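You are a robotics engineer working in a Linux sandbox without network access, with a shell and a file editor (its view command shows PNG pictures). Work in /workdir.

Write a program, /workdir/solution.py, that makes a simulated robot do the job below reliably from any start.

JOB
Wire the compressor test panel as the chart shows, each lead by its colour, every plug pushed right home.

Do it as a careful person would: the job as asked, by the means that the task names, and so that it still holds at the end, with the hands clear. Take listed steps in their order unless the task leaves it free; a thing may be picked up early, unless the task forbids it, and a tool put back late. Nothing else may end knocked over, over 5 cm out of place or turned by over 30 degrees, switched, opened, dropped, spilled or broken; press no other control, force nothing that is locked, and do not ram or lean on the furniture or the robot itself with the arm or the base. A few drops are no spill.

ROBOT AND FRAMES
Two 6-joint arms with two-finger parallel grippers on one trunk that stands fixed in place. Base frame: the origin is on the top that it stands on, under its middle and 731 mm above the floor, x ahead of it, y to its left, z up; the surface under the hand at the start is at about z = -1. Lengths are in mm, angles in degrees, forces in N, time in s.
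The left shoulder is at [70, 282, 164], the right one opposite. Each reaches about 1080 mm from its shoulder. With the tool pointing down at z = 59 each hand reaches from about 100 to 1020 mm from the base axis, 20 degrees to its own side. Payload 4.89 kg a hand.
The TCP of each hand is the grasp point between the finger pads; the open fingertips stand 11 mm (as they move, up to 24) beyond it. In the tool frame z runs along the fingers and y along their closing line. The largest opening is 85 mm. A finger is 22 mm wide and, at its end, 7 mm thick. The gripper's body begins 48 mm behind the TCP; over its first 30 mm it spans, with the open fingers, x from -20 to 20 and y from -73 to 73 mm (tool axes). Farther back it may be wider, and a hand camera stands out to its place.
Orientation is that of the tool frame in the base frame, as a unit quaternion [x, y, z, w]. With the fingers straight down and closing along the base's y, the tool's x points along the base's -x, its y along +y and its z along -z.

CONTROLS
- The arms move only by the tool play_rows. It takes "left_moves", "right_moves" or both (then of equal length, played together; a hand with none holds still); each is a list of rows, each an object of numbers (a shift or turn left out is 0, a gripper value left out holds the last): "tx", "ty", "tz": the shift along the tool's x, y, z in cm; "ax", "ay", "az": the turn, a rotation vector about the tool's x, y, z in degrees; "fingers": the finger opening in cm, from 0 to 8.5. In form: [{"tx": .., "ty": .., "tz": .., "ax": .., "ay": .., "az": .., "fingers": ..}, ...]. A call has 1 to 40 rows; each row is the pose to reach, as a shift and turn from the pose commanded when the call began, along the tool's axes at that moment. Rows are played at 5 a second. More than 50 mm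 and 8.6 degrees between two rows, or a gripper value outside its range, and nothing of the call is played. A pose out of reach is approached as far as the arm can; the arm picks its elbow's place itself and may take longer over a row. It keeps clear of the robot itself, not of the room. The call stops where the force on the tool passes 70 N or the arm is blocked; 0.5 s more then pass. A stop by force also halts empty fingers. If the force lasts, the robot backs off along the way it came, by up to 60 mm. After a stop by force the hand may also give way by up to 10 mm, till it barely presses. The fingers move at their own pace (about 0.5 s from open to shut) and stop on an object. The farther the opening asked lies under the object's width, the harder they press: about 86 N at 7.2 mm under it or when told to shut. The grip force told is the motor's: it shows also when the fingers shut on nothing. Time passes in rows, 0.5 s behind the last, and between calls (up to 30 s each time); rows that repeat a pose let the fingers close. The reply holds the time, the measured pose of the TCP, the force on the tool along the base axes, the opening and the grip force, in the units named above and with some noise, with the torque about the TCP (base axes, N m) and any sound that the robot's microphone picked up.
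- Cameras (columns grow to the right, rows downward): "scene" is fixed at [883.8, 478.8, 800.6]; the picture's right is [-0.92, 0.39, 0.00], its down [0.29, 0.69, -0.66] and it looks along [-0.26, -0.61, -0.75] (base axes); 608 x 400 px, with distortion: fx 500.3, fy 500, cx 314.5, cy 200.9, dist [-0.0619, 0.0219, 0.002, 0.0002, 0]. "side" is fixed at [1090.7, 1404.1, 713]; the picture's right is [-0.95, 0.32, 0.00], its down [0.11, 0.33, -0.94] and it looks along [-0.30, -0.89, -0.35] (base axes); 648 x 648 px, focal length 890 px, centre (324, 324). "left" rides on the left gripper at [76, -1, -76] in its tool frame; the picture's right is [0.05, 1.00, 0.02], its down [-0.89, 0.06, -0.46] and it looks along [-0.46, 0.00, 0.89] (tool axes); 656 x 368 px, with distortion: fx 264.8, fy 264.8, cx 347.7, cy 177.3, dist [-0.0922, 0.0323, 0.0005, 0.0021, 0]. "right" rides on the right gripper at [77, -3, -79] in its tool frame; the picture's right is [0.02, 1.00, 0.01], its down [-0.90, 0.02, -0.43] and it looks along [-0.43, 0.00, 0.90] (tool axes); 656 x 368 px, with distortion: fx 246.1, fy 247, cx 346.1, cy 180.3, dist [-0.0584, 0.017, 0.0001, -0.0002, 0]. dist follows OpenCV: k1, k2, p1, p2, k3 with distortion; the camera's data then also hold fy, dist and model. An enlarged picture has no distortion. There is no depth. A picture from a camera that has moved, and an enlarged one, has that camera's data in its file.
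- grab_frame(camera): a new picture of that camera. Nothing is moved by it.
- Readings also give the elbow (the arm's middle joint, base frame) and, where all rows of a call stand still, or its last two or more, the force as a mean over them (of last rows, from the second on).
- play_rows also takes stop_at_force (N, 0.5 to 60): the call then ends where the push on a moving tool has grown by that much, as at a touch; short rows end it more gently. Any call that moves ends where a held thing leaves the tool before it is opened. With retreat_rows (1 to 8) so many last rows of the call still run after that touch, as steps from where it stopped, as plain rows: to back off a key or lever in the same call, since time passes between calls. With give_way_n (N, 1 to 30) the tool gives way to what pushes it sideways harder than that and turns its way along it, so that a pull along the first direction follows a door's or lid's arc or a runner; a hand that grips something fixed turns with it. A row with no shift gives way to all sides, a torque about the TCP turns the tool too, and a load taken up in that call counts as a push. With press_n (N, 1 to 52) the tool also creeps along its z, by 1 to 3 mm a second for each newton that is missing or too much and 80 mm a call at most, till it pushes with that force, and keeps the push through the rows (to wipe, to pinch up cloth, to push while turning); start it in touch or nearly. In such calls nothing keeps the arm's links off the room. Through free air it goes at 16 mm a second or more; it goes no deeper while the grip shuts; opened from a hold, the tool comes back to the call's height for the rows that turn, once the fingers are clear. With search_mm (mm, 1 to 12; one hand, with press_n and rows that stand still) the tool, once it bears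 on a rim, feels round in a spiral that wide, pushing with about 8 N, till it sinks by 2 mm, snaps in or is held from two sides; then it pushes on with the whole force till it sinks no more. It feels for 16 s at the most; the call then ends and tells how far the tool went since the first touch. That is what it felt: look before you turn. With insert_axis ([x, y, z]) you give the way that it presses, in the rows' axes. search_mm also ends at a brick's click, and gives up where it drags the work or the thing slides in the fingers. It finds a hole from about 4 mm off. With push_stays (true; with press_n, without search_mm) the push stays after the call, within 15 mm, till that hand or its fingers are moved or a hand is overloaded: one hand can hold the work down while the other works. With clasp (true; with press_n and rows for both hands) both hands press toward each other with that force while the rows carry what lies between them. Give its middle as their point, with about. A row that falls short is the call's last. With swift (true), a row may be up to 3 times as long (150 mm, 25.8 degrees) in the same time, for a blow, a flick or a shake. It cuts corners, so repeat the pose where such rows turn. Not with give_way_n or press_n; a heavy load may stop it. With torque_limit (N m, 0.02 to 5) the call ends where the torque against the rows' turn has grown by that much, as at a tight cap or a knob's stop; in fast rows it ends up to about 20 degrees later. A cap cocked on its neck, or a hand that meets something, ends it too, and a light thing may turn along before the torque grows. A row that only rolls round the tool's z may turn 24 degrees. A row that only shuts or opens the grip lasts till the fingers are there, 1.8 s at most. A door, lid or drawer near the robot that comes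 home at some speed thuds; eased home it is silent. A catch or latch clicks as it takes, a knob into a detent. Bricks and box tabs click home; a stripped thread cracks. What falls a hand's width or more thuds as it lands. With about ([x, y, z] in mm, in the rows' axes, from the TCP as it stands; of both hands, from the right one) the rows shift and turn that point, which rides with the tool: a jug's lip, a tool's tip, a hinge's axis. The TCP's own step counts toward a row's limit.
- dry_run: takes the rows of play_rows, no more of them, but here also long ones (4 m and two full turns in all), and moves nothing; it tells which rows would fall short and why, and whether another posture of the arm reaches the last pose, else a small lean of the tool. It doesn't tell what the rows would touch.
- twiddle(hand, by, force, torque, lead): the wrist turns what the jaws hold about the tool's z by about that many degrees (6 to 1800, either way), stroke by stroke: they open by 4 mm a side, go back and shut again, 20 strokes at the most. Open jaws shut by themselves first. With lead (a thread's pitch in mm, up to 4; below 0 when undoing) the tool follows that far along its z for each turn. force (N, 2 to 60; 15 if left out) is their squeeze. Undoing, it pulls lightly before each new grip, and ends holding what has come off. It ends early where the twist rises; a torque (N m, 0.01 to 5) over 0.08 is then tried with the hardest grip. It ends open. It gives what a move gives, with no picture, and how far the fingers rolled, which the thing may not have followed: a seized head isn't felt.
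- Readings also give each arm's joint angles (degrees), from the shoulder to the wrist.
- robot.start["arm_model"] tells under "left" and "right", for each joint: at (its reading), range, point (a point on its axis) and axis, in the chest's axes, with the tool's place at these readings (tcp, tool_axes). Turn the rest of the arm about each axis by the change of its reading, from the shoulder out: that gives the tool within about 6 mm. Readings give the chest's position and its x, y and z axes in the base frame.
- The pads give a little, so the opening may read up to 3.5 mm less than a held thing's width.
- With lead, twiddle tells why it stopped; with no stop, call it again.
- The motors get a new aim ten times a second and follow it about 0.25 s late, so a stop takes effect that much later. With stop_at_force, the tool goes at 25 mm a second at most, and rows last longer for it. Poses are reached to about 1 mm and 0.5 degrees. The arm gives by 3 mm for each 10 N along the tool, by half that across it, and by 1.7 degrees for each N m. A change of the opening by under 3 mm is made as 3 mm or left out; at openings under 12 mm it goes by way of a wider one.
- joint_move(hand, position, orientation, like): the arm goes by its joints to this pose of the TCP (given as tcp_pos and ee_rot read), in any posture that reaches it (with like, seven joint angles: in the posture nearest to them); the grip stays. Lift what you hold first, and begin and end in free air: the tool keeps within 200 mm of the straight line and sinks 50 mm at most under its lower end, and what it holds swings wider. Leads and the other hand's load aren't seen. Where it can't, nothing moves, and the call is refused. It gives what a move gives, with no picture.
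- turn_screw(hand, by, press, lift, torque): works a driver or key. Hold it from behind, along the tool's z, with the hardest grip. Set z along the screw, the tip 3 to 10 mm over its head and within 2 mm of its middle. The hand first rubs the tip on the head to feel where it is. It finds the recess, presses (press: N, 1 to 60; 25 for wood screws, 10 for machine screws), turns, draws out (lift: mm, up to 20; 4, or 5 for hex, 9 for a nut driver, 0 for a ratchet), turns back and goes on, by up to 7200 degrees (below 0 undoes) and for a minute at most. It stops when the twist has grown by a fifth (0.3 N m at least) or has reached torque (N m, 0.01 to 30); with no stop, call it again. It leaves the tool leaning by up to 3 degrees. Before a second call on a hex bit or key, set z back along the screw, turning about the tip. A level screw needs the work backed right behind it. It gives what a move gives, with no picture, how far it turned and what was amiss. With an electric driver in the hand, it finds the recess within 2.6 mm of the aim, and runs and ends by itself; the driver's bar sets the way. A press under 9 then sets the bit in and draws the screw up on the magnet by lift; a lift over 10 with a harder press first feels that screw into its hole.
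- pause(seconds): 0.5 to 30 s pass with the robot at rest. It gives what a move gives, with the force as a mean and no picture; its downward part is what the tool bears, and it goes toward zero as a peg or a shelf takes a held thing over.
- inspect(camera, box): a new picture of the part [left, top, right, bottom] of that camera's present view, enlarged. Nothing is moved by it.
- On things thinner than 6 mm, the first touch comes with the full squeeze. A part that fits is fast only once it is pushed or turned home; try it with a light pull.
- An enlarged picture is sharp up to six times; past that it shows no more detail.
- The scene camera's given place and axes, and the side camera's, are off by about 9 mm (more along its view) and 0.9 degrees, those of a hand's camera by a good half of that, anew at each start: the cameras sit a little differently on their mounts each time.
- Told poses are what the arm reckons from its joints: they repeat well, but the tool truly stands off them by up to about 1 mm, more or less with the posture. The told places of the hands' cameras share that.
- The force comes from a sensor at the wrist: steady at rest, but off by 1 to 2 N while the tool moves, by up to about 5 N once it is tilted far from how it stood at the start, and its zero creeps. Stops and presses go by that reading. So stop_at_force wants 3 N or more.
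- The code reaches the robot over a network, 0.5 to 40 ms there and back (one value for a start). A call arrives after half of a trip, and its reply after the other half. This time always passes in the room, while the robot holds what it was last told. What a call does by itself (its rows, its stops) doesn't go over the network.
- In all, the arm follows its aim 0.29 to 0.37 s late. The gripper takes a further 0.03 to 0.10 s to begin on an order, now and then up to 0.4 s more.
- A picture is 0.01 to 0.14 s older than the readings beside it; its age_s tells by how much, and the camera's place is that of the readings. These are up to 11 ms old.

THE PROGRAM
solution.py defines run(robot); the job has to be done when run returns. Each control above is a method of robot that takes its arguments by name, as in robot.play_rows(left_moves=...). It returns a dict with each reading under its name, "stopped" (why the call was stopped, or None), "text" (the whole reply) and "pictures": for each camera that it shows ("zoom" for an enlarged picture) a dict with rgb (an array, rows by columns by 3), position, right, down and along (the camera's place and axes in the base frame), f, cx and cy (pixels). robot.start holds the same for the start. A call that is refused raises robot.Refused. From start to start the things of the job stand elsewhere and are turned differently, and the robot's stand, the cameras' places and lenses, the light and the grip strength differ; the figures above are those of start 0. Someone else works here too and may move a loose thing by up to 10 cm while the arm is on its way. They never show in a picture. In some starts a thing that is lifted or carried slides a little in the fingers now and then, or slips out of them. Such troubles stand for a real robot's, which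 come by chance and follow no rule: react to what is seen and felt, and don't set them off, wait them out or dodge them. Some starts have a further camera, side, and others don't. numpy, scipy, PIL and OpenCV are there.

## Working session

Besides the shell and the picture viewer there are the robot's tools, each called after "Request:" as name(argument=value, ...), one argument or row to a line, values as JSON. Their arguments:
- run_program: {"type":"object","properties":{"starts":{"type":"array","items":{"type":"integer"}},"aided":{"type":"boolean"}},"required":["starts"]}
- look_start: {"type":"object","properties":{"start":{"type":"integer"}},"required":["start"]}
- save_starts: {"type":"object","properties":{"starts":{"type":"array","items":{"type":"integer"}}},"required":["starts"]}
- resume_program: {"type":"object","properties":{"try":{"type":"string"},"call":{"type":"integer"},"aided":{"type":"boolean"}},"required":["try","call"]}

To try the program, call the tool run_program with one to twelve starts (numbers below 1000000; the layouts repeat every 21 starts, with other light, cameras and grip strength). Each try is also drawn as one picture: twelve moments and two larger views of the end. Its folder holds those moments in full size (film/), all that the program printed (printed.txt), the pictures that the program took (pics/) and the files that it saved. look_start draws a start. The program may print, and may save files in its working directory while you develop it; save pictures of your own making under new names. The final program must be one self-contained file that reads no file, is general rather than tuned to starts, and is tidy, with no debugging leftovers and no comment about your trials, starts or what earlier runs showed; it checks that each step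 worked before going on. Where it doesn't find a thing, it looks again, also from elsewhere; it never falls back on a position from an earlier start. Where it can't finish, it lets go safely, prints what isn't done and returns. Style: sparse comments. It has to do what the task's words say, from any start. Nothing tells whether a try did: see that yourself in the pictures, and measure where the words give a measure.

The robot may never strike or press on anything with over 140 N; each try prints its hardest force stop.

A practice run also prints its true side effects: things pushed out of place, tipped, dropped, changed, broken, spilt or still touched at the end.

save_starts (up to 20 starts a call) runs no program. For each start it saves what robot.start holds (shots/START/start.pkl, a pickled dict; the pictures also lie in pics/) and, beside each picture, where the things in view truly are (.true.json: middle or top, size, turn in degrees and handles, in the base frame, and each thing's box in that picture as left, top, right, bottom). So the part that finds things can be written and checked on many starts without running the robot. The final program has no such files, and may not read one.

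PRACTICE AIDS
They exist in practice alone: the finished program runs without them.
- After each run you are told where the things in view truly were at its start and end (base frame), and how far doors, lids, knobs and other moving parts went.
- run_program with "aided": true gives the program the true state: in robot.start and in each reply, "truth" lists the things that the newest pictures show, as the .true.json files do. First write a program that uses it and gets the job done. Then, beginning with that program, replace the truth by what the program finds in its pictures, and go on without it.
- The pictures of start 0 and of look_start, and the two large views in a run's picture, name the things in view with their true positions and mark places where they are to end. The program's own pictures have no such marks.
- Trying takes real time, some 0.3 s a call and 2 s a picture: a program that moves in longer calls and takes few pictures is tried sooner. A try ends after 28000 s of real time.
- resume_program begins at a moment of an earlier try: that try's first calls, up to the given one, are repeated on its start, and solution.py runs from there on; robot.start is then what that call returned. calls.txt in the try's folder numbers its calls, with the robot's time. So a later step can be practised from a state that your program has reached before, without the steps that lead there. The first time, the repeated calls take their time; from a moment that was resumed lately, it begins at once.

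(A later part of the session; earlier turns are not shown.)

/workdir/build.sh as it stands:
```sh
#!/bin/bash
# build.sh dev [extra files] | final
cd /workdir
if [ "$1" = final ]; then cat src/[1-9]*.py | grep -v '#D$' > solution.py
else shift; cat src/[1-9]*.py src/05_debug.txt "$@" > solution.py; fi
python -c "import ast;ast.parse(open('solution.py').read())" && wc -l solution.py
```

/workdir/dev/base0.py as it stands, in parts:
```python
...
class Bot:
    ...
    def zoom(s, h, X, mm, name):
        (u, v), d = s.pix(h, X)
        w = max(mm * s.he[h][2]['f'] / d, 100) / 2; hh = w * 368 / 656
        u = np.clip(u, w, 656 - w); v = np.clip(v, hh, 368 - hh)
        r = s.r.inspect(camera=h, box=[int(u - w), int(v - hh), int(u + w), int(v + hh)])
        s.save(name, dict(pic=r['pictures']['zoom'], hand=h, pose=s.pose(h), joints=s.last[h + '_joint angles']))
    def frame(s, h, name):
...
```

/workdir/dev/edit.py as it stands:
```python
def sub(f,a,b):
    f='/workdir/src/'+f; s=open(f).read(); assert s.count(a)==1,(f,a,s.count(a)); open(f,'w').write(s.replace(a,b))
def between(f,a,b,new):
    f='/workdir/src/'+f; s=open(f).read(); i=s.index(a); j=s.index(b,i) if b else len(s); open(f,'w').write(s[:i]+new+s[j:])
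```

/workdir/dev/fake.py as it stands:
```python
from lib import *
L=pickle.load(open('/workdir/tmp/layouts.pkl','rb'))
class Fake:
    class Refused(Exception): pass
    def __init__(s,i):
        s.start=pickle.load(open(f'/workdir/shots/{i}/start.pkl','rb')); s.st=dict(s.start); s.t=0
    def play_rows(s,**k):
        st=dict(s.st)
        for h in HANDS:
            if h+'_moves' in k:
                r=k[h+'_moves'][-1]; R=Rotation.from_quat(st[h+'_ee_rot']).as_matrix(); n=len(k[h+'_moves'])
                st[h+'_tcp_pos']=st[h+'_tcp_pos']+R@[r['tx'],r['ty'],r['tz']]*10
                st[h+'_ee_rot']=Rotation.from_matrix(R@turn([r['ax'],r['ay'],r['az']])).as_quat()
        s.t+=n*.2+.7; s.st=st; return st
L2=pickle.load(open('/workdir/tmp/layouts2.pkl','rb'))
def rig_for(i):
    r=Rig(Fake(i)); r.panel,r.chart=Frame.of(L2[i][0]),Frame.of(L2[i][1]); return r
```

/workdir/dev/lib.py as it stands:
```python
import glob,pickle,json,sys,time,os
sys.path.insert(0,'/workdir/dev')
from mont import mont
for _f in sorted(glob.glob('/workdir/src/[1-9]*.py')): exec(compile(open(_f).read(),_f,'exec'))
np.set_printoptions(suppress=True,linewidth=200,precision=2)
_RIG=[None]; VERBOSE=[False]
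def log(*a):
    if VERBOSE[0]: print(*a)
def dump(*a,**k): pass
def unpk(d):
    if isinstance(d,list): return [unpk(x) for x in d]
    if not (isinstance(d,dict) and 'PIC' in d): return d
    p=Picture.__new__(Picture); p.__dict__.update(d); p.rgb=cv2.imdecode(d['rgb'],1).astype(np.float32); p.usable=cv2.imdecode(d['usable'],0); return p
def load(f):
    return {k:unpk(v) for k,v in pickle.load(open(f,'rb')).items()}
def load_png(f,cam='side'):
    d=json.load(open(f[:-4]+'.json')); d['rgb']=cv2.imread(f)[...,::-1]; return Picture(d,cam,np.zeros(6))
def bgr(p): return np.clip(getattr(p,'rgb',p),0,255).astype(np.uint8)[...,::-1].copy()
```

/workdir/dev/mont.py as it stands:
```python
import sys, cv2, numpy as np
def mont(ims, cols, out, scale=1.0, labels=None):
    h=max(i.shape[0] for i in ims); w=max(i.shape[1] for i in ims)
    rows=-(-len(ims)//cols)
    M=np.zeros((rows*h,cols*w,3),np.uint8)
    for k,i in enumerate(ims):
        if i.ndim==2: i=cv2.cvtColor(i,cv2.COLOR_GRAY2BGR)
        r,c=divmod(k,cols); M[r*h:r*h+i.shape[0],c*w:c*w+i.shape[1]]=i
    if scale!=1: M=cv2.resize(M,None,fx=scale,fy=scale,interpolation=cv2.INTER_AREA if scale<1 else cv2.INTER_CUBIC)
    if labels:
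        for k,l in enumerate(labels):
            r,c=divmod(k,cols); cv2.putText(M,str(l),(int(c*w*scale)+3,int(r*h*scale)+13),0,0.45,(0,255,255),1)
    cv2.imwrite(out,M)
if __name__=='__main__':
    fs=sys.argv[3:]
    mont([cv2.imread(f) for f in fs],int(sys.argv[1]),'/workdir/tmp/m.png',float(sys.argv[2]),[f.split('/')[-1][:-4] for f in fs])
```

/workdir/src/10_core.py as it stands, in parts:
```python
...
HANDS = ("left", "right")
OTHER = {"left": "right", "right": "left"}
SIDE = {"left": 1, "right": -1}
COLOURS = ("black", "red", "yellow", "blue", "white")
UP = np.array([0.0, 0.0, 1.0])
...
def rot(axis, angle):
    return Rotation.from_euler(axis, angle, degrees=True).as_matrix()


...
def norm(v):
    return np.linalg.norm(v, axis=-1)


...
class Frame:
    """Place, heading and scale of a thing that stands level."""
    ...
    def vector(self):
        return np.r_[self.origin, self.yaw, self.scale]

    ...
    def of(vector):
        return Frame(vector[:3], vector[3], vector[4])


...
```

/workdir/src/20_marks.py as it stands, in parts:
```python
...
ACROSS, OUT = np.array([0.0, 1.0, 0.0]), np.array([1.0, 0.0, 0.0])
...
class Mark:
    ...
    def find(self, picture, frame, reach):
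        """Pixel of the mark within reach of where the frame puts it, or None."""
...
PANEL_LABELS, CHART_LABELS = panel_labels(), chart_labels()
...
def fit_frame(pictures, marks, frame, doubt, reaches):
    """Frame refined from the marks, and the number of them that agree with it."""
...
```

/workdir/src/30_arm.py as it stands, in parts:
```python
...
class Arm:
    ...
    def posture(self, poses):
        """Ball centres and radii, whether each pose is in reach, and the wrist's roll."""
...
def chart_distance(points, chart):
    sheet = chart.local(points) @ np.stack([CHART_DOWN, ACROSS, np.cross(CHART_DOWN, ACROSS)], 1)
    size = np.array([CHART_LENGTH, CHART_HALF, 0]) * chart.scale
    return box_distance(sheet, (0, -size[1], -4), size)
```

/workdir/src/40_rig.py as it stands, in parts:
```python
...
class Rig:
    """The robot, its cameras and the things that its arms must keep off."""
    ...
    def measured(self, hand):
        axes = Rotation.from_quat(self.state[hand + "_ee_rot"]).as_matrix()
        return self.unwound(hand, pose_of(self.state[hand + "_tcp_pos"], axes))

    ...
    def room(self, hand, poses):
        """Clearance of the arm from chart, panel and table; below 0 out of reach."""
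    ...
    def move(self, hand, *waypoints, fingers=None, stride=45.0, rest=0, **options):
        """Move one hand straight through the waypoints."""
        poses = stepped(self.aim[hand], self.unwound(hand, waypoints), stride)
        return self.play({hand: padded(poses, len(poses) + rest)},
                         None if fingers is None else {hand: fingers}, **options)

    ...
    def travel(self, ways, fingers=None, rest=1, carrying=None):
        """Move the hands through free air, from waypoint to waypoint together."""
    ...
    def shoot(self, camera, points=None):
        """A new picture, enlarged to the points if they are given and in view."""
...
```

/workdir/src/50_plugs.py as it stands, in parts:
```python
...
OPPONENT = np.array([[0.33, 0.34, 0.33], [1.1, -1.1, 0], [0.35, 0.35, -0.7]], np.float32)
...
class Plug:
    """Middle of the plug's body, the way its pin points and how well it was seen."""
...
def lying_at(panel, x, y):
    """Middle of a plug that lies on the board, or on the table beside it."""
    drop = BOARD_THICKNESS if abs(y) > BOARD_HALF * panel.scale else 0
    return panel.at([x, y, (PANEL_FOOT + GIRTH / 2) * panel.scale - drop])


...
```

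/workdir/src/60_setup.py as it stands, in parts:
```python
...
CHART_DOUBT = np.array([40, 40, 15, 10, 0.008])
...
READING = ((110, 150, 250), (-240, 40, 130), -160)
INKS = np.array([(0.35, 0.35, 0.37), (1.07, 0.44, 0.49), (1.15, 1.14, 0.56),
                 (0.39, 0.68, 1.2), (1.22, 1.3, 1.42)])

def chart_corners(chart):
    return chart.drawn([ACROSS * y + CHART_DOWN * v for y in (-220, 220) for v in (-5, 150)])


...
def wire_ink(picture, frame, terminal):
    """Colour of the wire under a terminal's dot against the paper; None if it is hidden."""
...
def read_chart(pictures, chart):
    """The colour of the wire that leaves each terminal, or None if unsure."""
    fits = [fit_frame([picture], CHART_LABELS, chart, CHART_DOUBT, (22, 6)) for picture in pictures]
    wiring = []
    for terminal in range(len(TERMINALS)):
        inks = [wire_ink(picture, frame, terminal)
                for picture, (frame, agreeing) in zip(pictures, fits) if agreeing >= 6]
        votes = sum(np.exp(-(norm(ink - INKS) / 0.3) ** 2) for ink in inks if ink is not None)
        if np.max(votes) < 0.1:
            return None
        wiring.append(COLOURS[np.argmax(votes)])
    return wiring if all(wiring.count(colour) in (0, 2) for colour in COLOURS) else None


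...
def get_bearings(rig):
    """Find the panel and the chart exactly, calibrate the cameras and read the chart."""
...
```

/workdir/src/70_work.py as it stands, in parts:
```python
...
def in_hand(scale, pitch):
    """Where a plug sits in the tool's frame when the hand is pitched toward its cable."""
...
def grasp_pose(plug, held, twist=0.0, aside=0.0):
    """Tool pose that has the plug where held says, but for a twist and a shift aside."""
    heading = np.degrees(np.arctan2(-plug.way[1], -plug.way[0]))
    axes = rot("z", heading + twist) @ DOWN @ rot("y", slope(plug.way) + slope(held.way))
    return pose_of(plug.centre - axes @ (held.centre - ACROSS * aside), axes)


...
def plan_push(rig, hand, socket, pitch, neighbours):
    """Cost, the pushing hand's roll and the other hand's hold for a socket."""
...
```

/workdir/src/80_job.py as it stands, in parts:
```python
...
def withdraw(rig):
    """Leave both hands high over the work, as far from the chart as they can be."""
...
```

View /workdir/tmp/m.png

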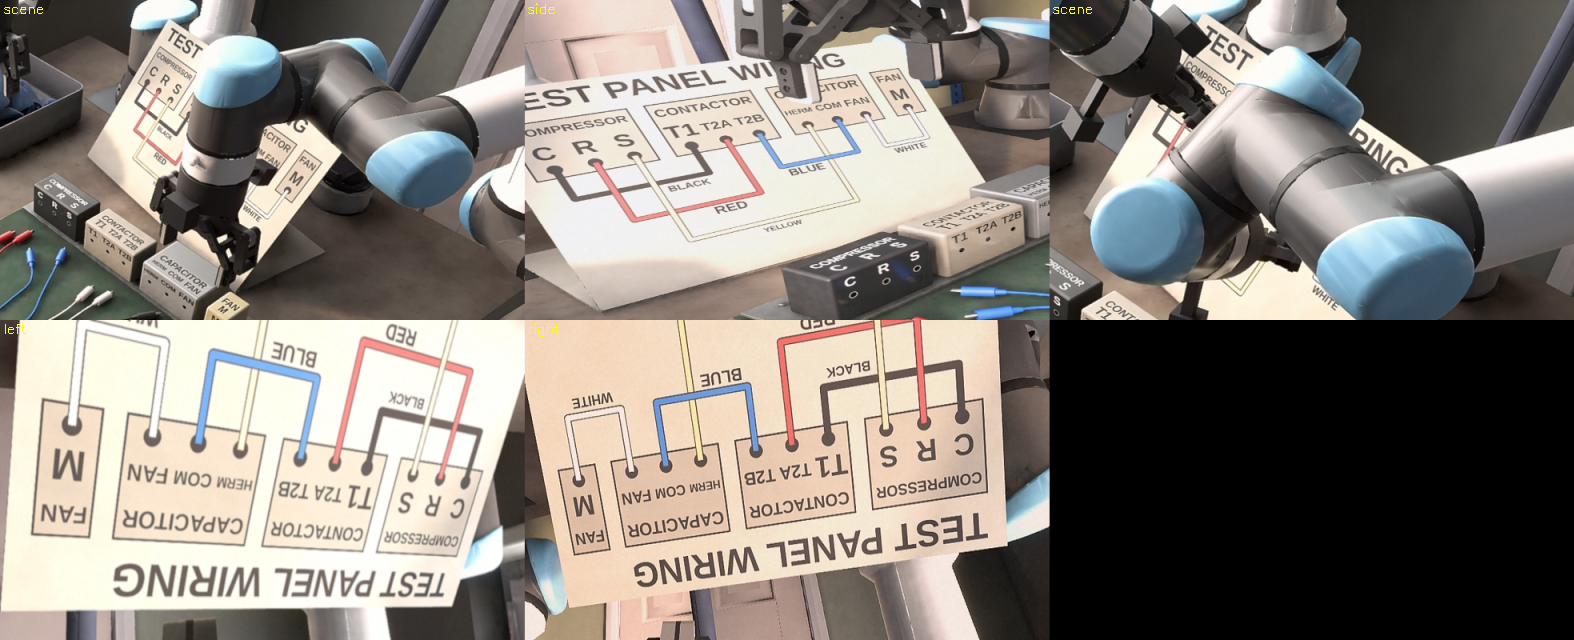

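```bash
cd /workdir/dev; cat > t_inks.py <<'EOF'
from fake import *
out={}
for f in sorted(glob.glob('/workdir/runs/01[2-7]*/d00*_setup.pkl')):
    k=int(f.split('start')[1].split('/')[0])%21
    if k in out: continue
    d=load(f); ch=Frame.of(L2[k][1]); out[k]=[]
    for p in d['cp']:
        fr,n=fit_frame([p], CHART_LABELS, ch, CHART_DOUBT, (22, 6))
        if n>=6: out[k].append((p.camera,[wire_ink(p,fr,t) for t in range(10)]))
pickle.dump(out,open('/workdir/tmp/inks.pkl','wb'))
EOF
python t_inks.py; python - <<'EOF'
from lib import *
out=pickle.load(open('/workdir/tmp/inks.pkl','rb'))
W=['black', 'red', 'yellow', 'black', 'red', 'blue', 'yellow', 'blue', 'white', 'white']
for c in COLOURS:
    a=np.log([i[t] for k in out for cam,i in out[k] for t in range(10) if W[t]==c and i[t] is not None])
    f=a@OPPONENT.T
    print(c,len(a)); print(np.percentile(f,[0,2,10,50,90,98,100],axis=0).T)
EOF
```

```text
black 131
[[-1.12 -1.11 -1.06 -1.01 -0.96 -0.85 -0.64]
 [-0.04 -0.04 -0.03 -0.01  0.04  0.12  0.13]
 [-0.1  -0.1  -0.09 -0.07 -0.02  0.04  0.06]]
red 139
[[-0.62 -0.59 -0.54 -0.5  -0.45 -0.15  0.01]
 [-0.02  0.    0.68  0.96  1.18  1.26  1.28]
 [-0.    0.05  0.19  0.28  0.37  0.44  0.54]]
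yellow 140
[[-0.24 -0.22 -0.17 -0.08 -0.02  0.    0.05]
 [-0.12 -0.1  -0.07  0.01  0.08  0.12  0.2 ]
 [ 0.    0.05  0.2   0.43  0.68  0.83  0.92]]
blue 141
[[-0.5  -0.42 -0.4  -0.38 -0.35 -0.32  0.03]
 [-0.76 -0.73 -0.7  -0.56 -0.41 -0.32 -0.01]
 [-0.73 -0.71 -0.69 -0.59 -0.49 -0.35 -0.01]]
white 139
[[-0.11 -0.07  0.08  0.29  0.35  0.37  0.39]
 [-0.18 -0.15 -0.1  -0.02  0.01  0.03  0.05]
 [-0.14 -0.11 -0.1  -0.05 -0.01  0.04  0.05]]
```

```bash
cd /workdir/dev; python - <<'EOF'
from lib import *
out=pickle.load(open('/workdir/tmp/inks.pkl','rb'))
W=['black', 'red', 'yellow', 'black', 'red', 'blue', 'yellow', 'blue', 'white', 'white']
I=np.array([(-1,0,-0.3),(-0.7,1,0.9),(-0.1,0,0.9),(-0.6,-0.9,-1),(0.3,0,-0.2)])
for k in out:
    res=[]
    for t in range(10):
        a=[i[t] for cam,i in out[k] if i[t] is not None]
        f=np.tanh(np.mean(np.log(a),0)@OPPONENT.T/[0.5,0.3,0.15]); d=norm(f-I); j=COLOURS.index(W[t])
        res.append('%d:%.2f/%.2f'%(len(a),d[j],np.delete(d,j).min()))
    print(k,*res)
EOF
```

```text
0 4:0.07/1.24 4:0.09/1.20 4:0.19/1.15 4:0.04/1.19 4:0.10/1.20 3:0.04/1.22 3:0.14/1.22 3:0.05/1.25 3:0.44/1.21 4:0.34/1.27
13 3:0.11/1.19 3:0.08/1.20 3:0.36/1.34 3:0.13/1.17 3:0.09/1.21 4:0.08/1.25 4:0.33/1.33 4:0.08/1.25 4:0.56/1.18 4:0.58/1.21
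3 3:0.06/1.18 3:0.07/1.18 3:0.08/1.17 4:0.04/1.22 5:0.06/1.13 4:0.04/1.18 4:0.21/1.10 4:0.05/1.18 4:0.33/1.43 4:0.19/1.30
12 5:0.04/1.19 5:0.10/1.20 5:0.17/1.03 5:0.03/1.22 5:0.10/1.20 5:0.08/1.25 4:0.16/1.06 4:0.08/1.25 5:0.46/1.46 4:0.44/1.44
15 2:0.11/1.10 3:0.04/1.19 4:0.15/1.10 5:0.11/1.10 4:0.07/1.19 4:0.09/1.25 5:0.24/0.95 5:0.11/1.25 5:0.36/1.45 5:0.39/1.51
7 2:0.26/1.00 4:0.11/1.22 3:0.16/1.06 3:0.23/1.03 3:0.13/1.22 4:0.09/1.26 4:0.36/0.83 4:0.09/1.26 4:0.35/1.48 4:0.36/1.48
1 4:0.05/1.19 4:0.03/1.18 3:0.14/1.24 3:0.16/1.07 4:0.12/1.11 3:0.09/1.23 4:0.11/1.13 4:0.07/1.24 4:0.32/1.44 3:0.29/1.41
17 3:0.06/1.15 3:0.07/1.19 3:0.17/1.05 3:0.16/1.05 3:0.09/1.19 4:0.06/1.23 4:0.26/0.95 4:0.06/1.24 4:0.28/1.34 4:0.29/1.34
4 3:0.12/1.09 3:0.10/1.19 3:0.11/1.11 3:0.18/1.04 3:0.11/1.20 3:0.03/1.21 3:0.13/1.08 3:0.02/1.21 3:0.10/1.22 3:0.07/1.22
10 3:0.25/1.00 3:0.10/1.20 3:0.18/1.04 3:0.24/1.02 3:0.11/1.21 3:0.09/1.26 3:0.29/0.92 3:0.09/1.26 3:0.31/1.38 2:0.30/1.38
11 3:0.09/1.25 5:0.09/1.18 5:0.28/1.25 4:0.15/1.14 5:0.16/1.24 5:0.05/1.24 5:0.34/1.35 5:0.06/1.23 5:0.52/1.23 5:0.49/1.27
16 4:0.26/0.99 4:0.02/1.17 4:0.20/1.02 5:0.24/1.01 4:0.03/1.17 4:0.07/1.22 5:0.24/0.99 4:0.07/1.23 5:0.42/0.83 5:0.42/0.88
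18 3:0.13/1.13 4:0.10/1.20 4:0.15/1.25 4:0.17/1.09 4:0.11/1.20 4:0.02/1.21 4:0.12/1.12 3:0.02/1.23 3:0.27/1.31 3:0.30/1.32
19 5:0.10/1.27 5:0.04/1.17 5:0.10/1.17 5:0.09/1.23 4:0.06/1.18 5:0.02/1.21 5:0.10/1.15 5:0.04/1.22 5:0.15/1.27 3:0.10/1.22
2 2:0.27/1.00 3:0.04/1.18 3:0.18/1.11 3:0.27/1.01 3:0.05/1.19 3:0.08/1.25 3:0.11/1.13 3:0.09/1.25 3:0.21/1.03 3:0.21/1.03
5 4:0.17/1.06 4:0.06/1.18 4:0.23/1.00 4:0.15/1.06 4:0.06/1.19 4:0.11/1.23 4:0.25/0.94 4:0.09/1.24 4:0.29/1.40 4:0.31/1.41
6 4:0.13/1.11 5:0.10/1.20 5:0.16/1.26 5:0.13/1.10 5:0.10/1.21 5:0.06/1.24 5:0.17/1.27 5:0.07/1.23 5:0.42/1.33 3:0.44/1.35
9 4:0.53/1.06 4:0.11/1.10 4:0.56/0.83 4:0.66/0.94 4:0.24/1.03 4:0.22/1.13 3:0.53/0.86 3:0.03/1.19 3:0.40/0.92 4:0.42/0.93
```

```bash
cd /workdir/dev; python - <<'EOF'
from edit import *
sub('60_setup.py','''INKS = np.array([(0.35, 0.35, 0.37), (1.07, 0.44, 0.49), (1.15, 1.14, 0.56),
                 (0.39, 0.68, 1.2), (1.22, 1.3, 1.42)])''','''INKS = np.array([(-1, 0, -0.2), (-0.7, 1, 0.9), (-0.1, 0, 0.9), (-0.6, -0.9, -1), (0.3, 0, -0.2)])''')
sub('60_setup.py','''        votes = sum(np.exp(-(norm(ink - INKS) / 0.3) ** 2) for ink in inks if ink is not None)
        if np.max(votes) < 0.1:
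            return None
        wiring.append(COLOURS[np.argmax(votes)])''','''        tints = np.array([OPPONENT @ np.log(ink + 0.01) for ink in inks if ink is not None])
        if not len(tints):
            return None
        tint = np.average(tints, 0, norm(tints))
        wiring.append(COLOURS[norm(np.tanh(tint / [0.5, 0.3, 0.15]) - INKS).argmin()])''')
EOF
cat > t_table.py <<'EOF'
from fake import *
for k in [int(a) for a in sys.argv[1].split(',')]:
    r=rig_for(k); P=r.panel; held=in_hand(P.scale,0); ys=np.arange(-400,481,20)
    for h in HANDS:
        s=''
        ok=[r.room(h,[grasp_pose(Plug(None,lying_at(P,x,y),P.axes@rot('z',yaw)@-OUT),held) for y in ys]) for x,yaw in ((95,0),(60,0),(150,0))]
        for y,a,b,c in zip(ys,*ok): s+=('|' if y in(-240,0,240) else '')+('#' if min(a,b)>6 else '+' if a>6 else 'o' if c>6 else 'i' if b>6 else '.')
        c=[plan_push(r,h,sk,0,())[0] for sk in range(10)]
        print('%2d'%k,h[0],s,*['%4.0f'%x for x in c],flush=True)
EOF
(python t_table.py 0,1,2,3,4,5,6,7,8,9 > ../tmp/a.txt &  python t_table.py 10,11,12,13,14,15,16,17,18,19 > ../tmp/b.txt; wait); cat ../tmp/a.txt ../tmp/b.txt
```

```text
 0 l ........|.i##########|############|#############  242  134   88   79   79   88   79   79   88   79
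 0 r ########|############|############|iii..........   88   79   79   88   79   79   88   79   99  239
 1 l ........|i###########|############|#############  229  123   84   77   77   84   77   77   84   77
 1 r ########|############|############|######ii.....   84   77   77   84   77   77   84   77   91  227
 2 l ......i#|############|############|#############  248  139   91   83   83   89   83   83   89   83
 2 r ..i#####|############|############|iii..........   89   83   83   89   83   83   89   83  104  246
 3 l .......#|############|############|#############  230  124   84   78   78   84   78   78   84   78
 3 r ########|############|############|#####ii......   84   78   78   84   78   78   84   78   92  228
 4 l ........|i###########|############|#############  286  153  109   89   81   87   79   79   87   79
 4 r ........|............|.iiiiiiiiii.|.............  174  155  142  128  126  124  124  125  164  352
 5 l ....####|############|############|###+o........  103  104  104   79   78   85   78   78   85   78
 5 r ........|.i##########|############|#############  102   88   81   86   78   78   85   78   95  233
 6 l ..i#####|############|############|##o..........   99  119  107   84   78   84   76   76   83   76
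 6 r ........|..i#########|############|##########iii  115   96   84   83   76   76   83   76   90  226
 7 l ........|...i########|############|#############  244  139   91   83   83   89   83   83   89   83
 7 r ########|############|############|########ii...   89   83   83   89   83   83   89   83  104  244
 8 l ..######|############|############|#o...........  106  106   95   87   87   90   87   87   90   87
 8 r ........|i###########|############|#############   92   89   88   90   87   87   90   87  108  248
 9 l ........|i###########|############|#############  278  148   99   90   81   84   78   78   84   78
 9 r ........|...........i|iiiiiiiiiiii|.............  180  160  144  129  124  119  116  113  147  323
10 l .......#|############|############|#############  226  140   93   84   84   89   84   84   89   84
10 r ...i####|############|############|########ii...   89   84   84   89   84   84   89   84  105  246
11 l ........|.i##########|############|#############  254  145   97   89   89   90   87   87   90   87
11 r ........|i###########|############|#####iii.....   90   87   87   90   87   87   90   87  109  250
12 l ........|.....i######|############|#############  inf  281  211  153  128  115  100   92   92   85
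12 r ........|............|............|.............  inf  inf  inf  220  205  192  174  175  228  inf
13 l ........|...i########|############|#############  inf  259  202  157  139  130  115  110  107  103
13 r ........|............|............|.............  inf  inf  inf  inf  inf  244  228  226  288  inf
14 l .......i|ii##########|############|ii...........  253  133   87   79   79   87   79   79   87   87
14 r ########|############|##########i.|.............   87   79   79   87   79   79   87   79   97  237
15 l ........|....ii######|############|#############  inf  299  223  153  119  103  100   96   95   89
15 r ........|............|............|.............  inf  inf  inf  inf  inf  inf  inf  inf  inf  inf
16 l ........|i###########|############|#############  246  138   90   82   82   89   82   82   89   82
16 r ...ii###|############|############|#######ii....   89   82   82   89   82   82   89   82  103  243
17 l ........|.....ii#####|############|#############  256  146   97   91   91   92   91   91   92   91
17 r ########|############|############|########ii...   92   91   91   92   91   91   92   91  112  256
18 l ########|############|##########..|.............  105  105  104   80   79   88   79   79   88   87
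18 r ........|.ii#########|############|############i  102   89   83   88   79   79   88   79   99  239
19 l ........|.ii#########|############|#############  249  140   93   84   84   89   84   84   89   84
19 r .....i##|############|############|#####ii......   89   84   84   89   84   84   89   84  105  246
```

```bash
cd /workdir/dev; python - <<'EOF'
from fake import *
r=rig_for(15)
for h in HANDS: print(h,vars(r.arms[h]))
m=r.robot.start['arm_model']['right']
for k in m: print(k,np.array(m[k]).round(2).tolist())
ims=[]
for k in (12,15,4,18):
    r=rig_for(k)
    for c in ('scene','side'):
        if c in r.first:
            p=r.first[c]; im=bgr(p); ims.append(cv2.resize(im,(int(im.shape[1]*500/im.shape[0]),500)))
mont(ims,2,'/workdir/tmp/m.png',1,['']*len(ims))
EOF
ls ../runs/014_start15/film
```

```text
left {'side': 1, 'base': array([ 60. , 419.9, 163.9]), 'shoulder_in': np.float64(138.00006), 'forearm_in': np.float64(6.977780000000023), 'wrist_in': np.float64(134.00032), 'upper': np.float64(425.00755090193775), 'fore': np.float64(392.0406222471704), 'link': np.float64(100.04853999999999), 'tool': np.float64(242.08012)}
right {'side': -1, 'base': array([  60. , -420.1,  163.9]), 'shoulder_in': np.float64(138.00006), 'forearm_in': np.float64(6.977600000000023), 'wrist_in': np.float64(134.00019999999998), 'upper': np.float64(425.06370246779124), 'fore': np.float64(392.0082390613092), 'link': np.float64(99.96433999999998), 'tool': np.float64(242.08148)}
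at [-0.03, -28.68, 0.0, 137.57, 108.98, 89.89, 0.01]
range [[-170.0, 170.0], [-95.0, 112.0], [0.0, 0.0], [2.0, 164.0], [-66.0, 273.0], [-170.0, 170.0], [-175.0, 175.0]]
point [[60.0, -420.0, 0.0], [60.1, -282.0, 0.0], [60.1, -282.0, 0.0], [-144.0, -412.9, 372.9], [226.9, -413.1, 246.0], [227.0, -286.1, 246.0], [327.2, -286.0, 146.2]]
axis [[0.0, 0.0, 1.0], [0.0, 1.0, 0.0], [0.0, 0.0, 0.0], [0.0, 1.0, 0.0], [-0.0, -1.0, 0.0], [-1.0, 0.0, -0.0], [0.0, 0.0, -1.0]]
00_0s.png
01_33s.png
02_60s.png
03_98s.png
04_126s.png
05_167s.png
06_227s.png
07_299s.png
08_380s.png
09_543s.png
10_701s.png
11_862s.pngTraceback (most recent call last):
  File "<stdin>", line 5, in <module>
numpy._core._exceptions._UFuncOutputCastingError: Cannot cast ufunc 'multiply' output from dtype('float64') to dtype('bool') with casting rule 'same_kind'
```

View /workdir/tmp/m.png

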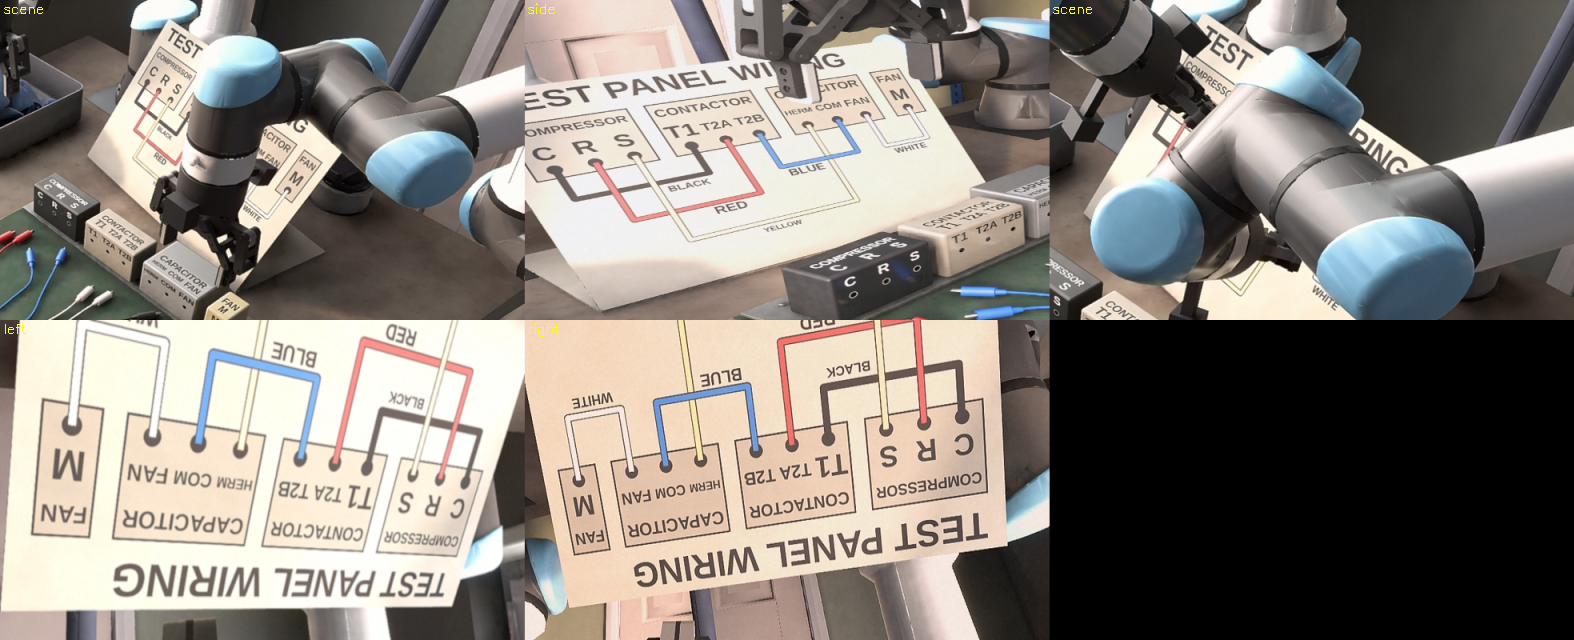

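```bash
cd /workdir/dev; grep -n "INKS" ../src/60_setup.py; python - <<'EOF'
from fake import *
r=rig_for(15)
m=r.robot.start['arm_model']['right']
print({k:m[k] for k in m if k not in ('at','range','point','axis')})
ims=[];lab=[]
for k in (12,15,4,18):
    r=rig_for(k)
    for c in ('scene','side'):
        if c in r.first:
            p=r.first[c]; im=bgr(p); ims.append(cv2.resize(im,(int(im.shape[1]*440/im.shape[0]),440))); lab.append('%d %s'%(k,c))
mont(ims,3,'/workdir/tmp/m.png',1,lab)
EOF
```

```text
12:INKS = np.array([(-1, 0, -0.2), (-0.7, 1, 0.9), (-0.1, 0, 0.9), (-0.6, -0.9, -1), (0.3, 0, -0.2)])
65:        wiring.append(COLOURS[norm(np.tanh(tint / [0.5, 0.3, 0.15]) - INKS).argmin()])
{'slides': [False, False, False, False, False, False, False], 'tcp': [327.4, -285.7, 4.1], 'tool_axes': [[-1.0, 0.0007, -0.0018], [0.0007, 1.0, 0.0019], [0.0018, 0.0019, -1.0]]}
```

View /workdir/tmp/m.png

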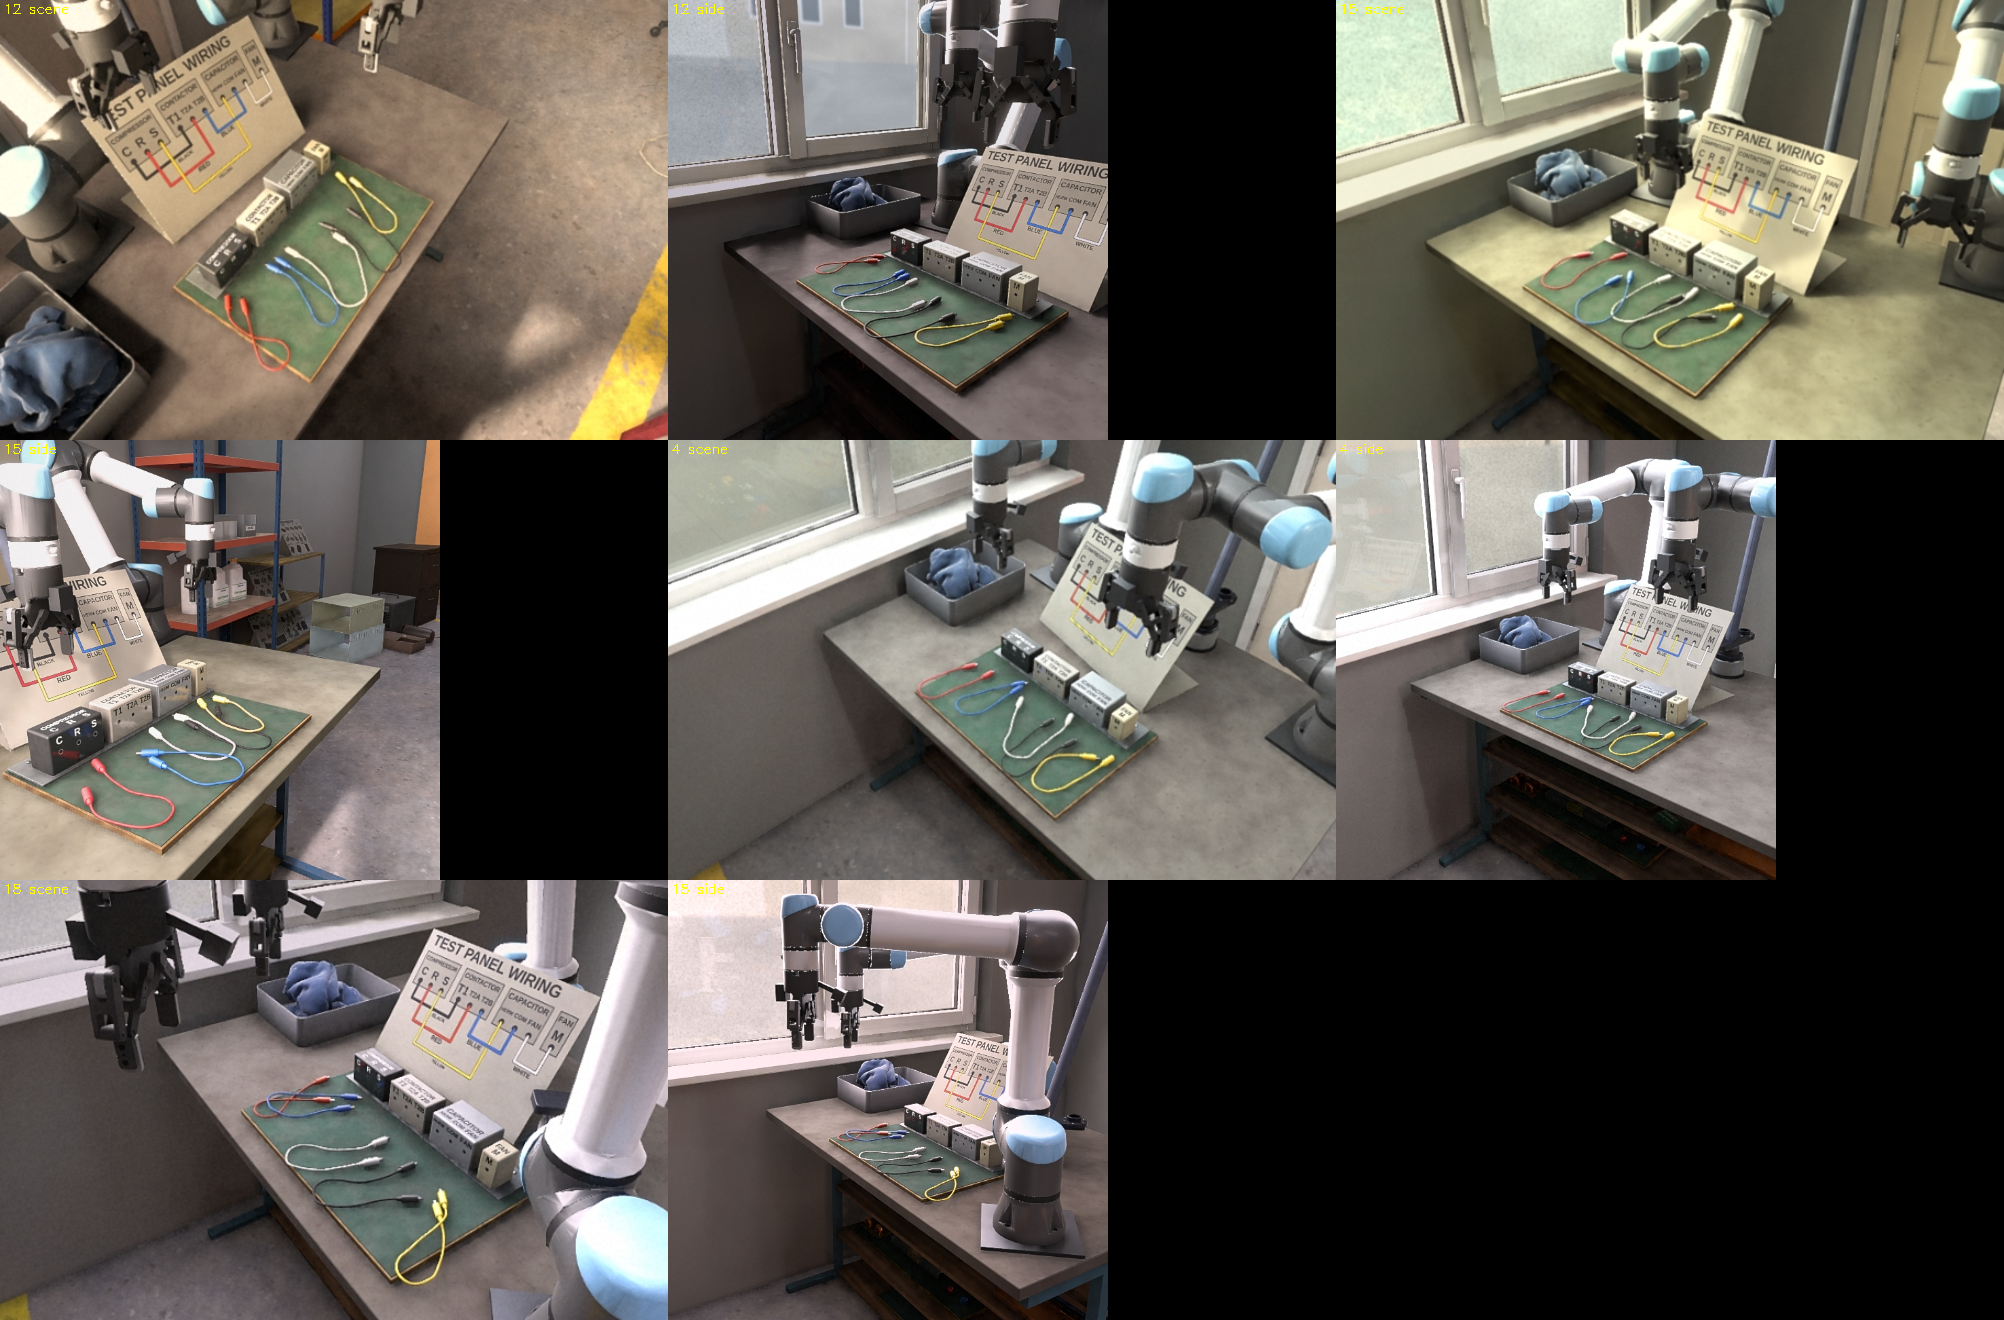

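```bash
cd /workdir
cat > dev/main_touch.py <<'EOF'


def run(robot):
    rig = Rig(robot)
    get_bearings(rig)
    withdraw(rig)
    rest = dict(rig.aim)
    out = []
    def marks():
        res = {}
        for cam in rig.fixed_cameras:
            p = rig.shoot(cam, chart_corners(rig.chart))
            for i, m in enumerate(CHART_LABELS):
                q = m.find(p, rig.chart, 22)
                if q is not None: res[cam, i] = q * norm(rig.chart.origin - p.told_eye) / p.focal[0]
        return res
    def moved(a, b):
        d = sorted(norm(a[k] - b[k]) for k in a if k in b)
        return (d[int(len(d) * 0.6)] if d else -1), len(d)
    first = marks()
    for hand, headings in (('right', (-14, -4, 6, 18, 30)), ('left', (-46, -38, -30))):
        arm = rig.arms[hand]
        for hd in headings:
            ahead = rot('z', hd) @ OUT; inward = -SIDE[hand] * np.cross(UP, ahead)
            poses = np.array([np.r_[(arm.base + 134 * inward + r * ahead)[:2], 170, hd, 0, 0] for r in np.arange(420, 880, 2.0)])
            balls, radii, ok, _ = arm.posture(poses)
            gap = (chart_distance(balls, rig.chart) - radii)[:, :27].min(1)
            rest_gap = (chart_distance(balls, rig.chart) - radii)[:, 27:].min(1)
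            use = ok & (rest_gap > 10)
            poses, gap = poses[use], gap[use]
            if not len(gap) or gap.min() > 0 or gap[0] < 4: log('skip', hand, hd); continue
            idx = sorted({int(np.argmax(gap <= g)) for g in np.arange(10, -26, -2.0) if gap.min() <= g})
            other = OTHER[hand]
            wait = np.array([330, SIDE[other] * 560, 380, 0, 0, 0])
            try:
                rig.travel({hand: [poses[max(idx[0] - 10, 0)]], other: [wait]})
            except Failed:
                log('noway', hand, hd); continue
            base = marks(); trace = []
            log('drift', moved(first, base))
            for i in idx:
                rig.move(hand, poses[i], stride=12, rest=1)
                d, n = moved(base, marks())
                trace.append((round(float(gap[i]), 1), round(float(d), 1), n))
                out.append(dict(hand=hand, hd=hd, joints=rig.state[hand + '_joint angles'], d=d, n=n, gap=gap[i], chart=rig.chart.vector(), base=arm.base, pose=rig.measured(hand)))
                if d > 1.2: break
            log(hand, hd, trace)
            rig.move(hand, poses[max(idx[0] - 10, 0)], stride=12)
            pickle.dump(out, open('touch.pkl', 'wb'))
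    withdraw(rig)
EOF
./build.sh dev dev/main_touch.py; cd dev; python -c "
from fake import *
print([k for k in Fake(0).start])"
```

```text
1790 solution.py
['stopped', 'text', 'time', 'left_tcp_pos', 'left_ee_rot', 'left_ft_force', 'left_moment', 'left_gripper_width', 'left_gripper_force', 'left_joint angles', 'left_elbow', 'right_tcp_pos', 'right_ee_rot', 'right_ft_force', 'right_moment', 'right_gripper_width', 'right_gripper_force', 'right_joint angles', 'right_elbow', 'chest position', 'chest axes', 'pictures', 'arm_model']
```

Request:
run_program(
  starts=[12,4,15],
  aided=true,
)

```text
start 12: the program ran to its end; ended at 99 s after 191 calls; force stops 0; side effects: none; picture: runs/018_start12/film.png
truly, at the start (base frame, mm): black test lead middle [642.0, -139.0, 8.0]; black bullet plug middle [535.0, -139.0, 11.0], turned 93.0 degrees; black bullet plug middle [568.0, -84.0, 11.0], turned 76.0 degrees; red test lead middle [542.0, -417.0, 8.0]; red bullet plug middle [480.0, -371.0, 11.0], turned 47.0 degrees; red bullet plug middle [448.0, -380.0, 11.0], turned 37.0 degrees; yellow test lead middle [599.0, -52.0, 8.0]; yellow bullet plug middle [498.0, -7.0, 11.0], turned 62.0 degrees; yellow bullet plug middle [534.0, -5.0, 11.0], turned 71.0 degrees; blue test lead middle [582.0, -291.0, 8.0]; blue bullet plug middle [487.0, -277.0, 11.0], turned 89.0 degrees; blue bullet plug middle [494.0, -256.0, 11.0], turned 84.0 degrees; white test lead middle [617.0, -231.0, 8.0]; white bullet plug middle [500.0, -228.0, 11.0], turned 86.0 degrees; white bullet plug middle [569.0, -154.0, 11.0], turned 79.0 degrees; wiring chart middle [215.0, -94.0, 126.0], turned 78.0 degrees
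truly, at the end (base frame, mm): black test lead middle [642.0, -139.0, 8.0]; black bullet plug middle [535.0, -139.0, 11.0], turned 93.0 degrees; black bullet plug middle [568.0, -84.0, 11.0], turned 76.0 degrees; red test lead middle [542.0, -417.0, 8.0]; red bullet plug middle [480.0, -371.0, 11.0], turned 47.0 degrees; red bullet plug middle [448.0, -380.0, 11.0], turned 37.0 degrees; yellow test lead middle [599.0, -52.0, 8.0]; yellow bullet plug middle [498.0, -7.0, 11.0], turned 62.0 degrees; yellow bullet plug middle [534.0, -5.0, 11.0], turned 71.0 degrees; blue test lead middle [582.0, -291.0, 8.0]; blue bullet plug middle [487.0, -277.0, 11.0], turned 89.0 degrees; blue bullet plug middle [494.0, -256.0, 11.0], turned 84.0 degrees; white test lead middle [617.0, -231.0, 8.0]; white bullet plug middle [500.0, -228.0, 11.0], turned 86.0 degrees; white bullet plug middle [569.0, -154.0, 11.0], turned 79.0 degrees; wiring chart middle [215.0, -94.0, 126.0], turned 79.0 degrees

start 4: the program ran to its end; ended at 120 s after 237 calls; force stops 0; side effects: none; picture: runs/018_start4/film.png
truly, at the start (base frame, mm): black test lead middle [631.0, 50.0, 6.0]; black bullet plug middle [535.0, 7.0, 9.0], turned 90.0 degrees; black bullet plug middle [536.0, 81.0, 9.0], turned 84.0 degrees; red test lead middle [653.0, -238.0, 6.0]; red bullet plug middle [567.0, -253.0, 9.0], turned 72.0 degrees; red bullet plug middle [549.0, -201.0, 9.0], turned 92.0 degrees; yellow test lead middle [604.0, 128.0, 6.0]; yellow bullet plug middle [528.0, 135.0, 9.0], turned 44.0 degrees; yellow bullet plug middle [503.0, 165.0, 9.0], turned 91.0 degrees; blue test lead middle [610.0, -140.0, 6.0]; blue bullet plug middle [507.0, -130.0, 9.0], turned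 66.0 degrees; blue bullet plug middle [525.0, -118.0, 9.0], turned 95.0 degrees; white test lead middle [601.0, 13.0, 7.0]; white bullet plug middle [544.0, -81.0, 9.0], turned 124.0 degrees; white bullet plug middle [488.0, 27.0, 9.0], turned 117.0 degrees; compressor test panel middle [425.0, -53.0, 38.0], turned 95.0 degrees
truly, at the end (base frame, mm): black test lead middle [631.0, 50.0, 6.0]; black bullet plug middle [535.0, 7.0, 9.0], turned 90.0 degrees; black bullet plug middle [536.0, 81.0, 9.0], turned 84.0 degrees; red test lead middle [653.0, -238.0, 6.0]; red bullet plug middle [567.0, -253.0, 9.0], turned 72.0 degrees; red bullet plug middle [549.0, -201.0, 9.0], turned 92.0 degrees; yellow test lead middle [604.0, 128.0, 6.0]; yellow bullet plug middle [528.0, 135.0, 9.0], turned 44.0 degrees; yellow bullet plug middle [503.0, 165.0, 9.0], turned 91.0 degrees; blue test lead middle [610.0, -140.0, 6.0]; blue bullet plug middle [507.0, -130.0, 9.0], turned 66.0 degrees; blue bullet plug middle [525.0, -118.0, 9.0], turned 95.0 degrees; white test lead middle [601.0, 13.0, 7.0]; white bullet plug middle [544.0, -81.0, 9.0], turned 124.0 degrees; white bullet plug middle [488.0, 27.0, 9.0], turned 117.0 degrees; wiring chart middle [212.0, -99.0, 124.0], turned 84.0 degrees

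start 15: the program ran to its end; ended at 96 s after 179 calls; force stops 0; side effects: none; picture: runs/018_start15/film.png
truly, at the start (base frame, mm): black test lead middle [611.0, -134.0, 7.0]; black bullet plug middle [516.0, -136.0, 11.0], turned 63.0 degrees; black bullet plug middle [535.0, -59.0, 11.0], turned 32.0 degrees; red test lead middle [556.0, -390.0, 7.0]; red bullet plug middle [487.0, -403.0, 11.0], turned 49.0 degrees; red bullet plug middle [448.0, -329.0, 11.0], turned 61.0 degrees; yellow test lead middle [582.0, -70.0, 8.0]; yellow bullet plug middle [487.0, -37.0, 11.0], turned 45.0 degrees; yellow bullet plug middle [513.0, -2.0, 11.0], turned 83.0 degrees; blue test lead middle [607.0, -257.0, 9.0]; blue bullet plug middle [530.0, -283.0, 11.0], turned 73.0 degrees; blue bullet plug middle [502.0, -261.0, 11.0], turned 118.0 degrees; white test lead middle [568.0, -186.0, 8.0]; white bullet plug middle [470.0, -193.0, 11.0], turned 59.0 degrees; white bullet plug middle [483.0, -117.0, 11.0], turned 85.0 degrees; compressor test panel middle [398.0, -175.0, 42.0], turned 81.0 degrees
truly, at the end (base frame, mm): black test lead middle [611.0, -134.0, 7.0]; black bullet plug middle [516.0, -136.0, 11.0], turned 63.0 degrees; black bullet plug middle [535.0, -59.0, 11.0], turned 32.0 degrees; red test lead middle [556.0, -390.0, 7.0]; red bullet plug middle [487.0, -403.0, 11.0], turned 49.0 degrees; red bullet plug middle [448.0, -329.0, 11.0], turned 61.0 degrees; yellow test lead middle [582.0, -70.0, 8.0]; yellow bullet plug middle [487.0, -37.0, 11.0], turned 45.0 degrees; yellow bullet plug middle [513.0, -2.0, 11.0], turned 83.0 degrees; blue test lead middle [607.0, -257.0, 9.0]; blue bullet plug middle [530.0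, -283.0, 11.0], turned 73.0 degrees; blue bullet plug middle [502.0, -261.0, 11.0], turned 118.0 degrees; white test lead middle [568.0, -186.0, 8.0]; white bullet plug middle [470.0, -193.0, 11.0], turned 59.0 degrees; white bullet plug middle [483.0, -117.0, 11.0], turned 85.0 degrees; wiring chart middle [213.0, -104.0, 125.0], turned 77.0 degrees
```

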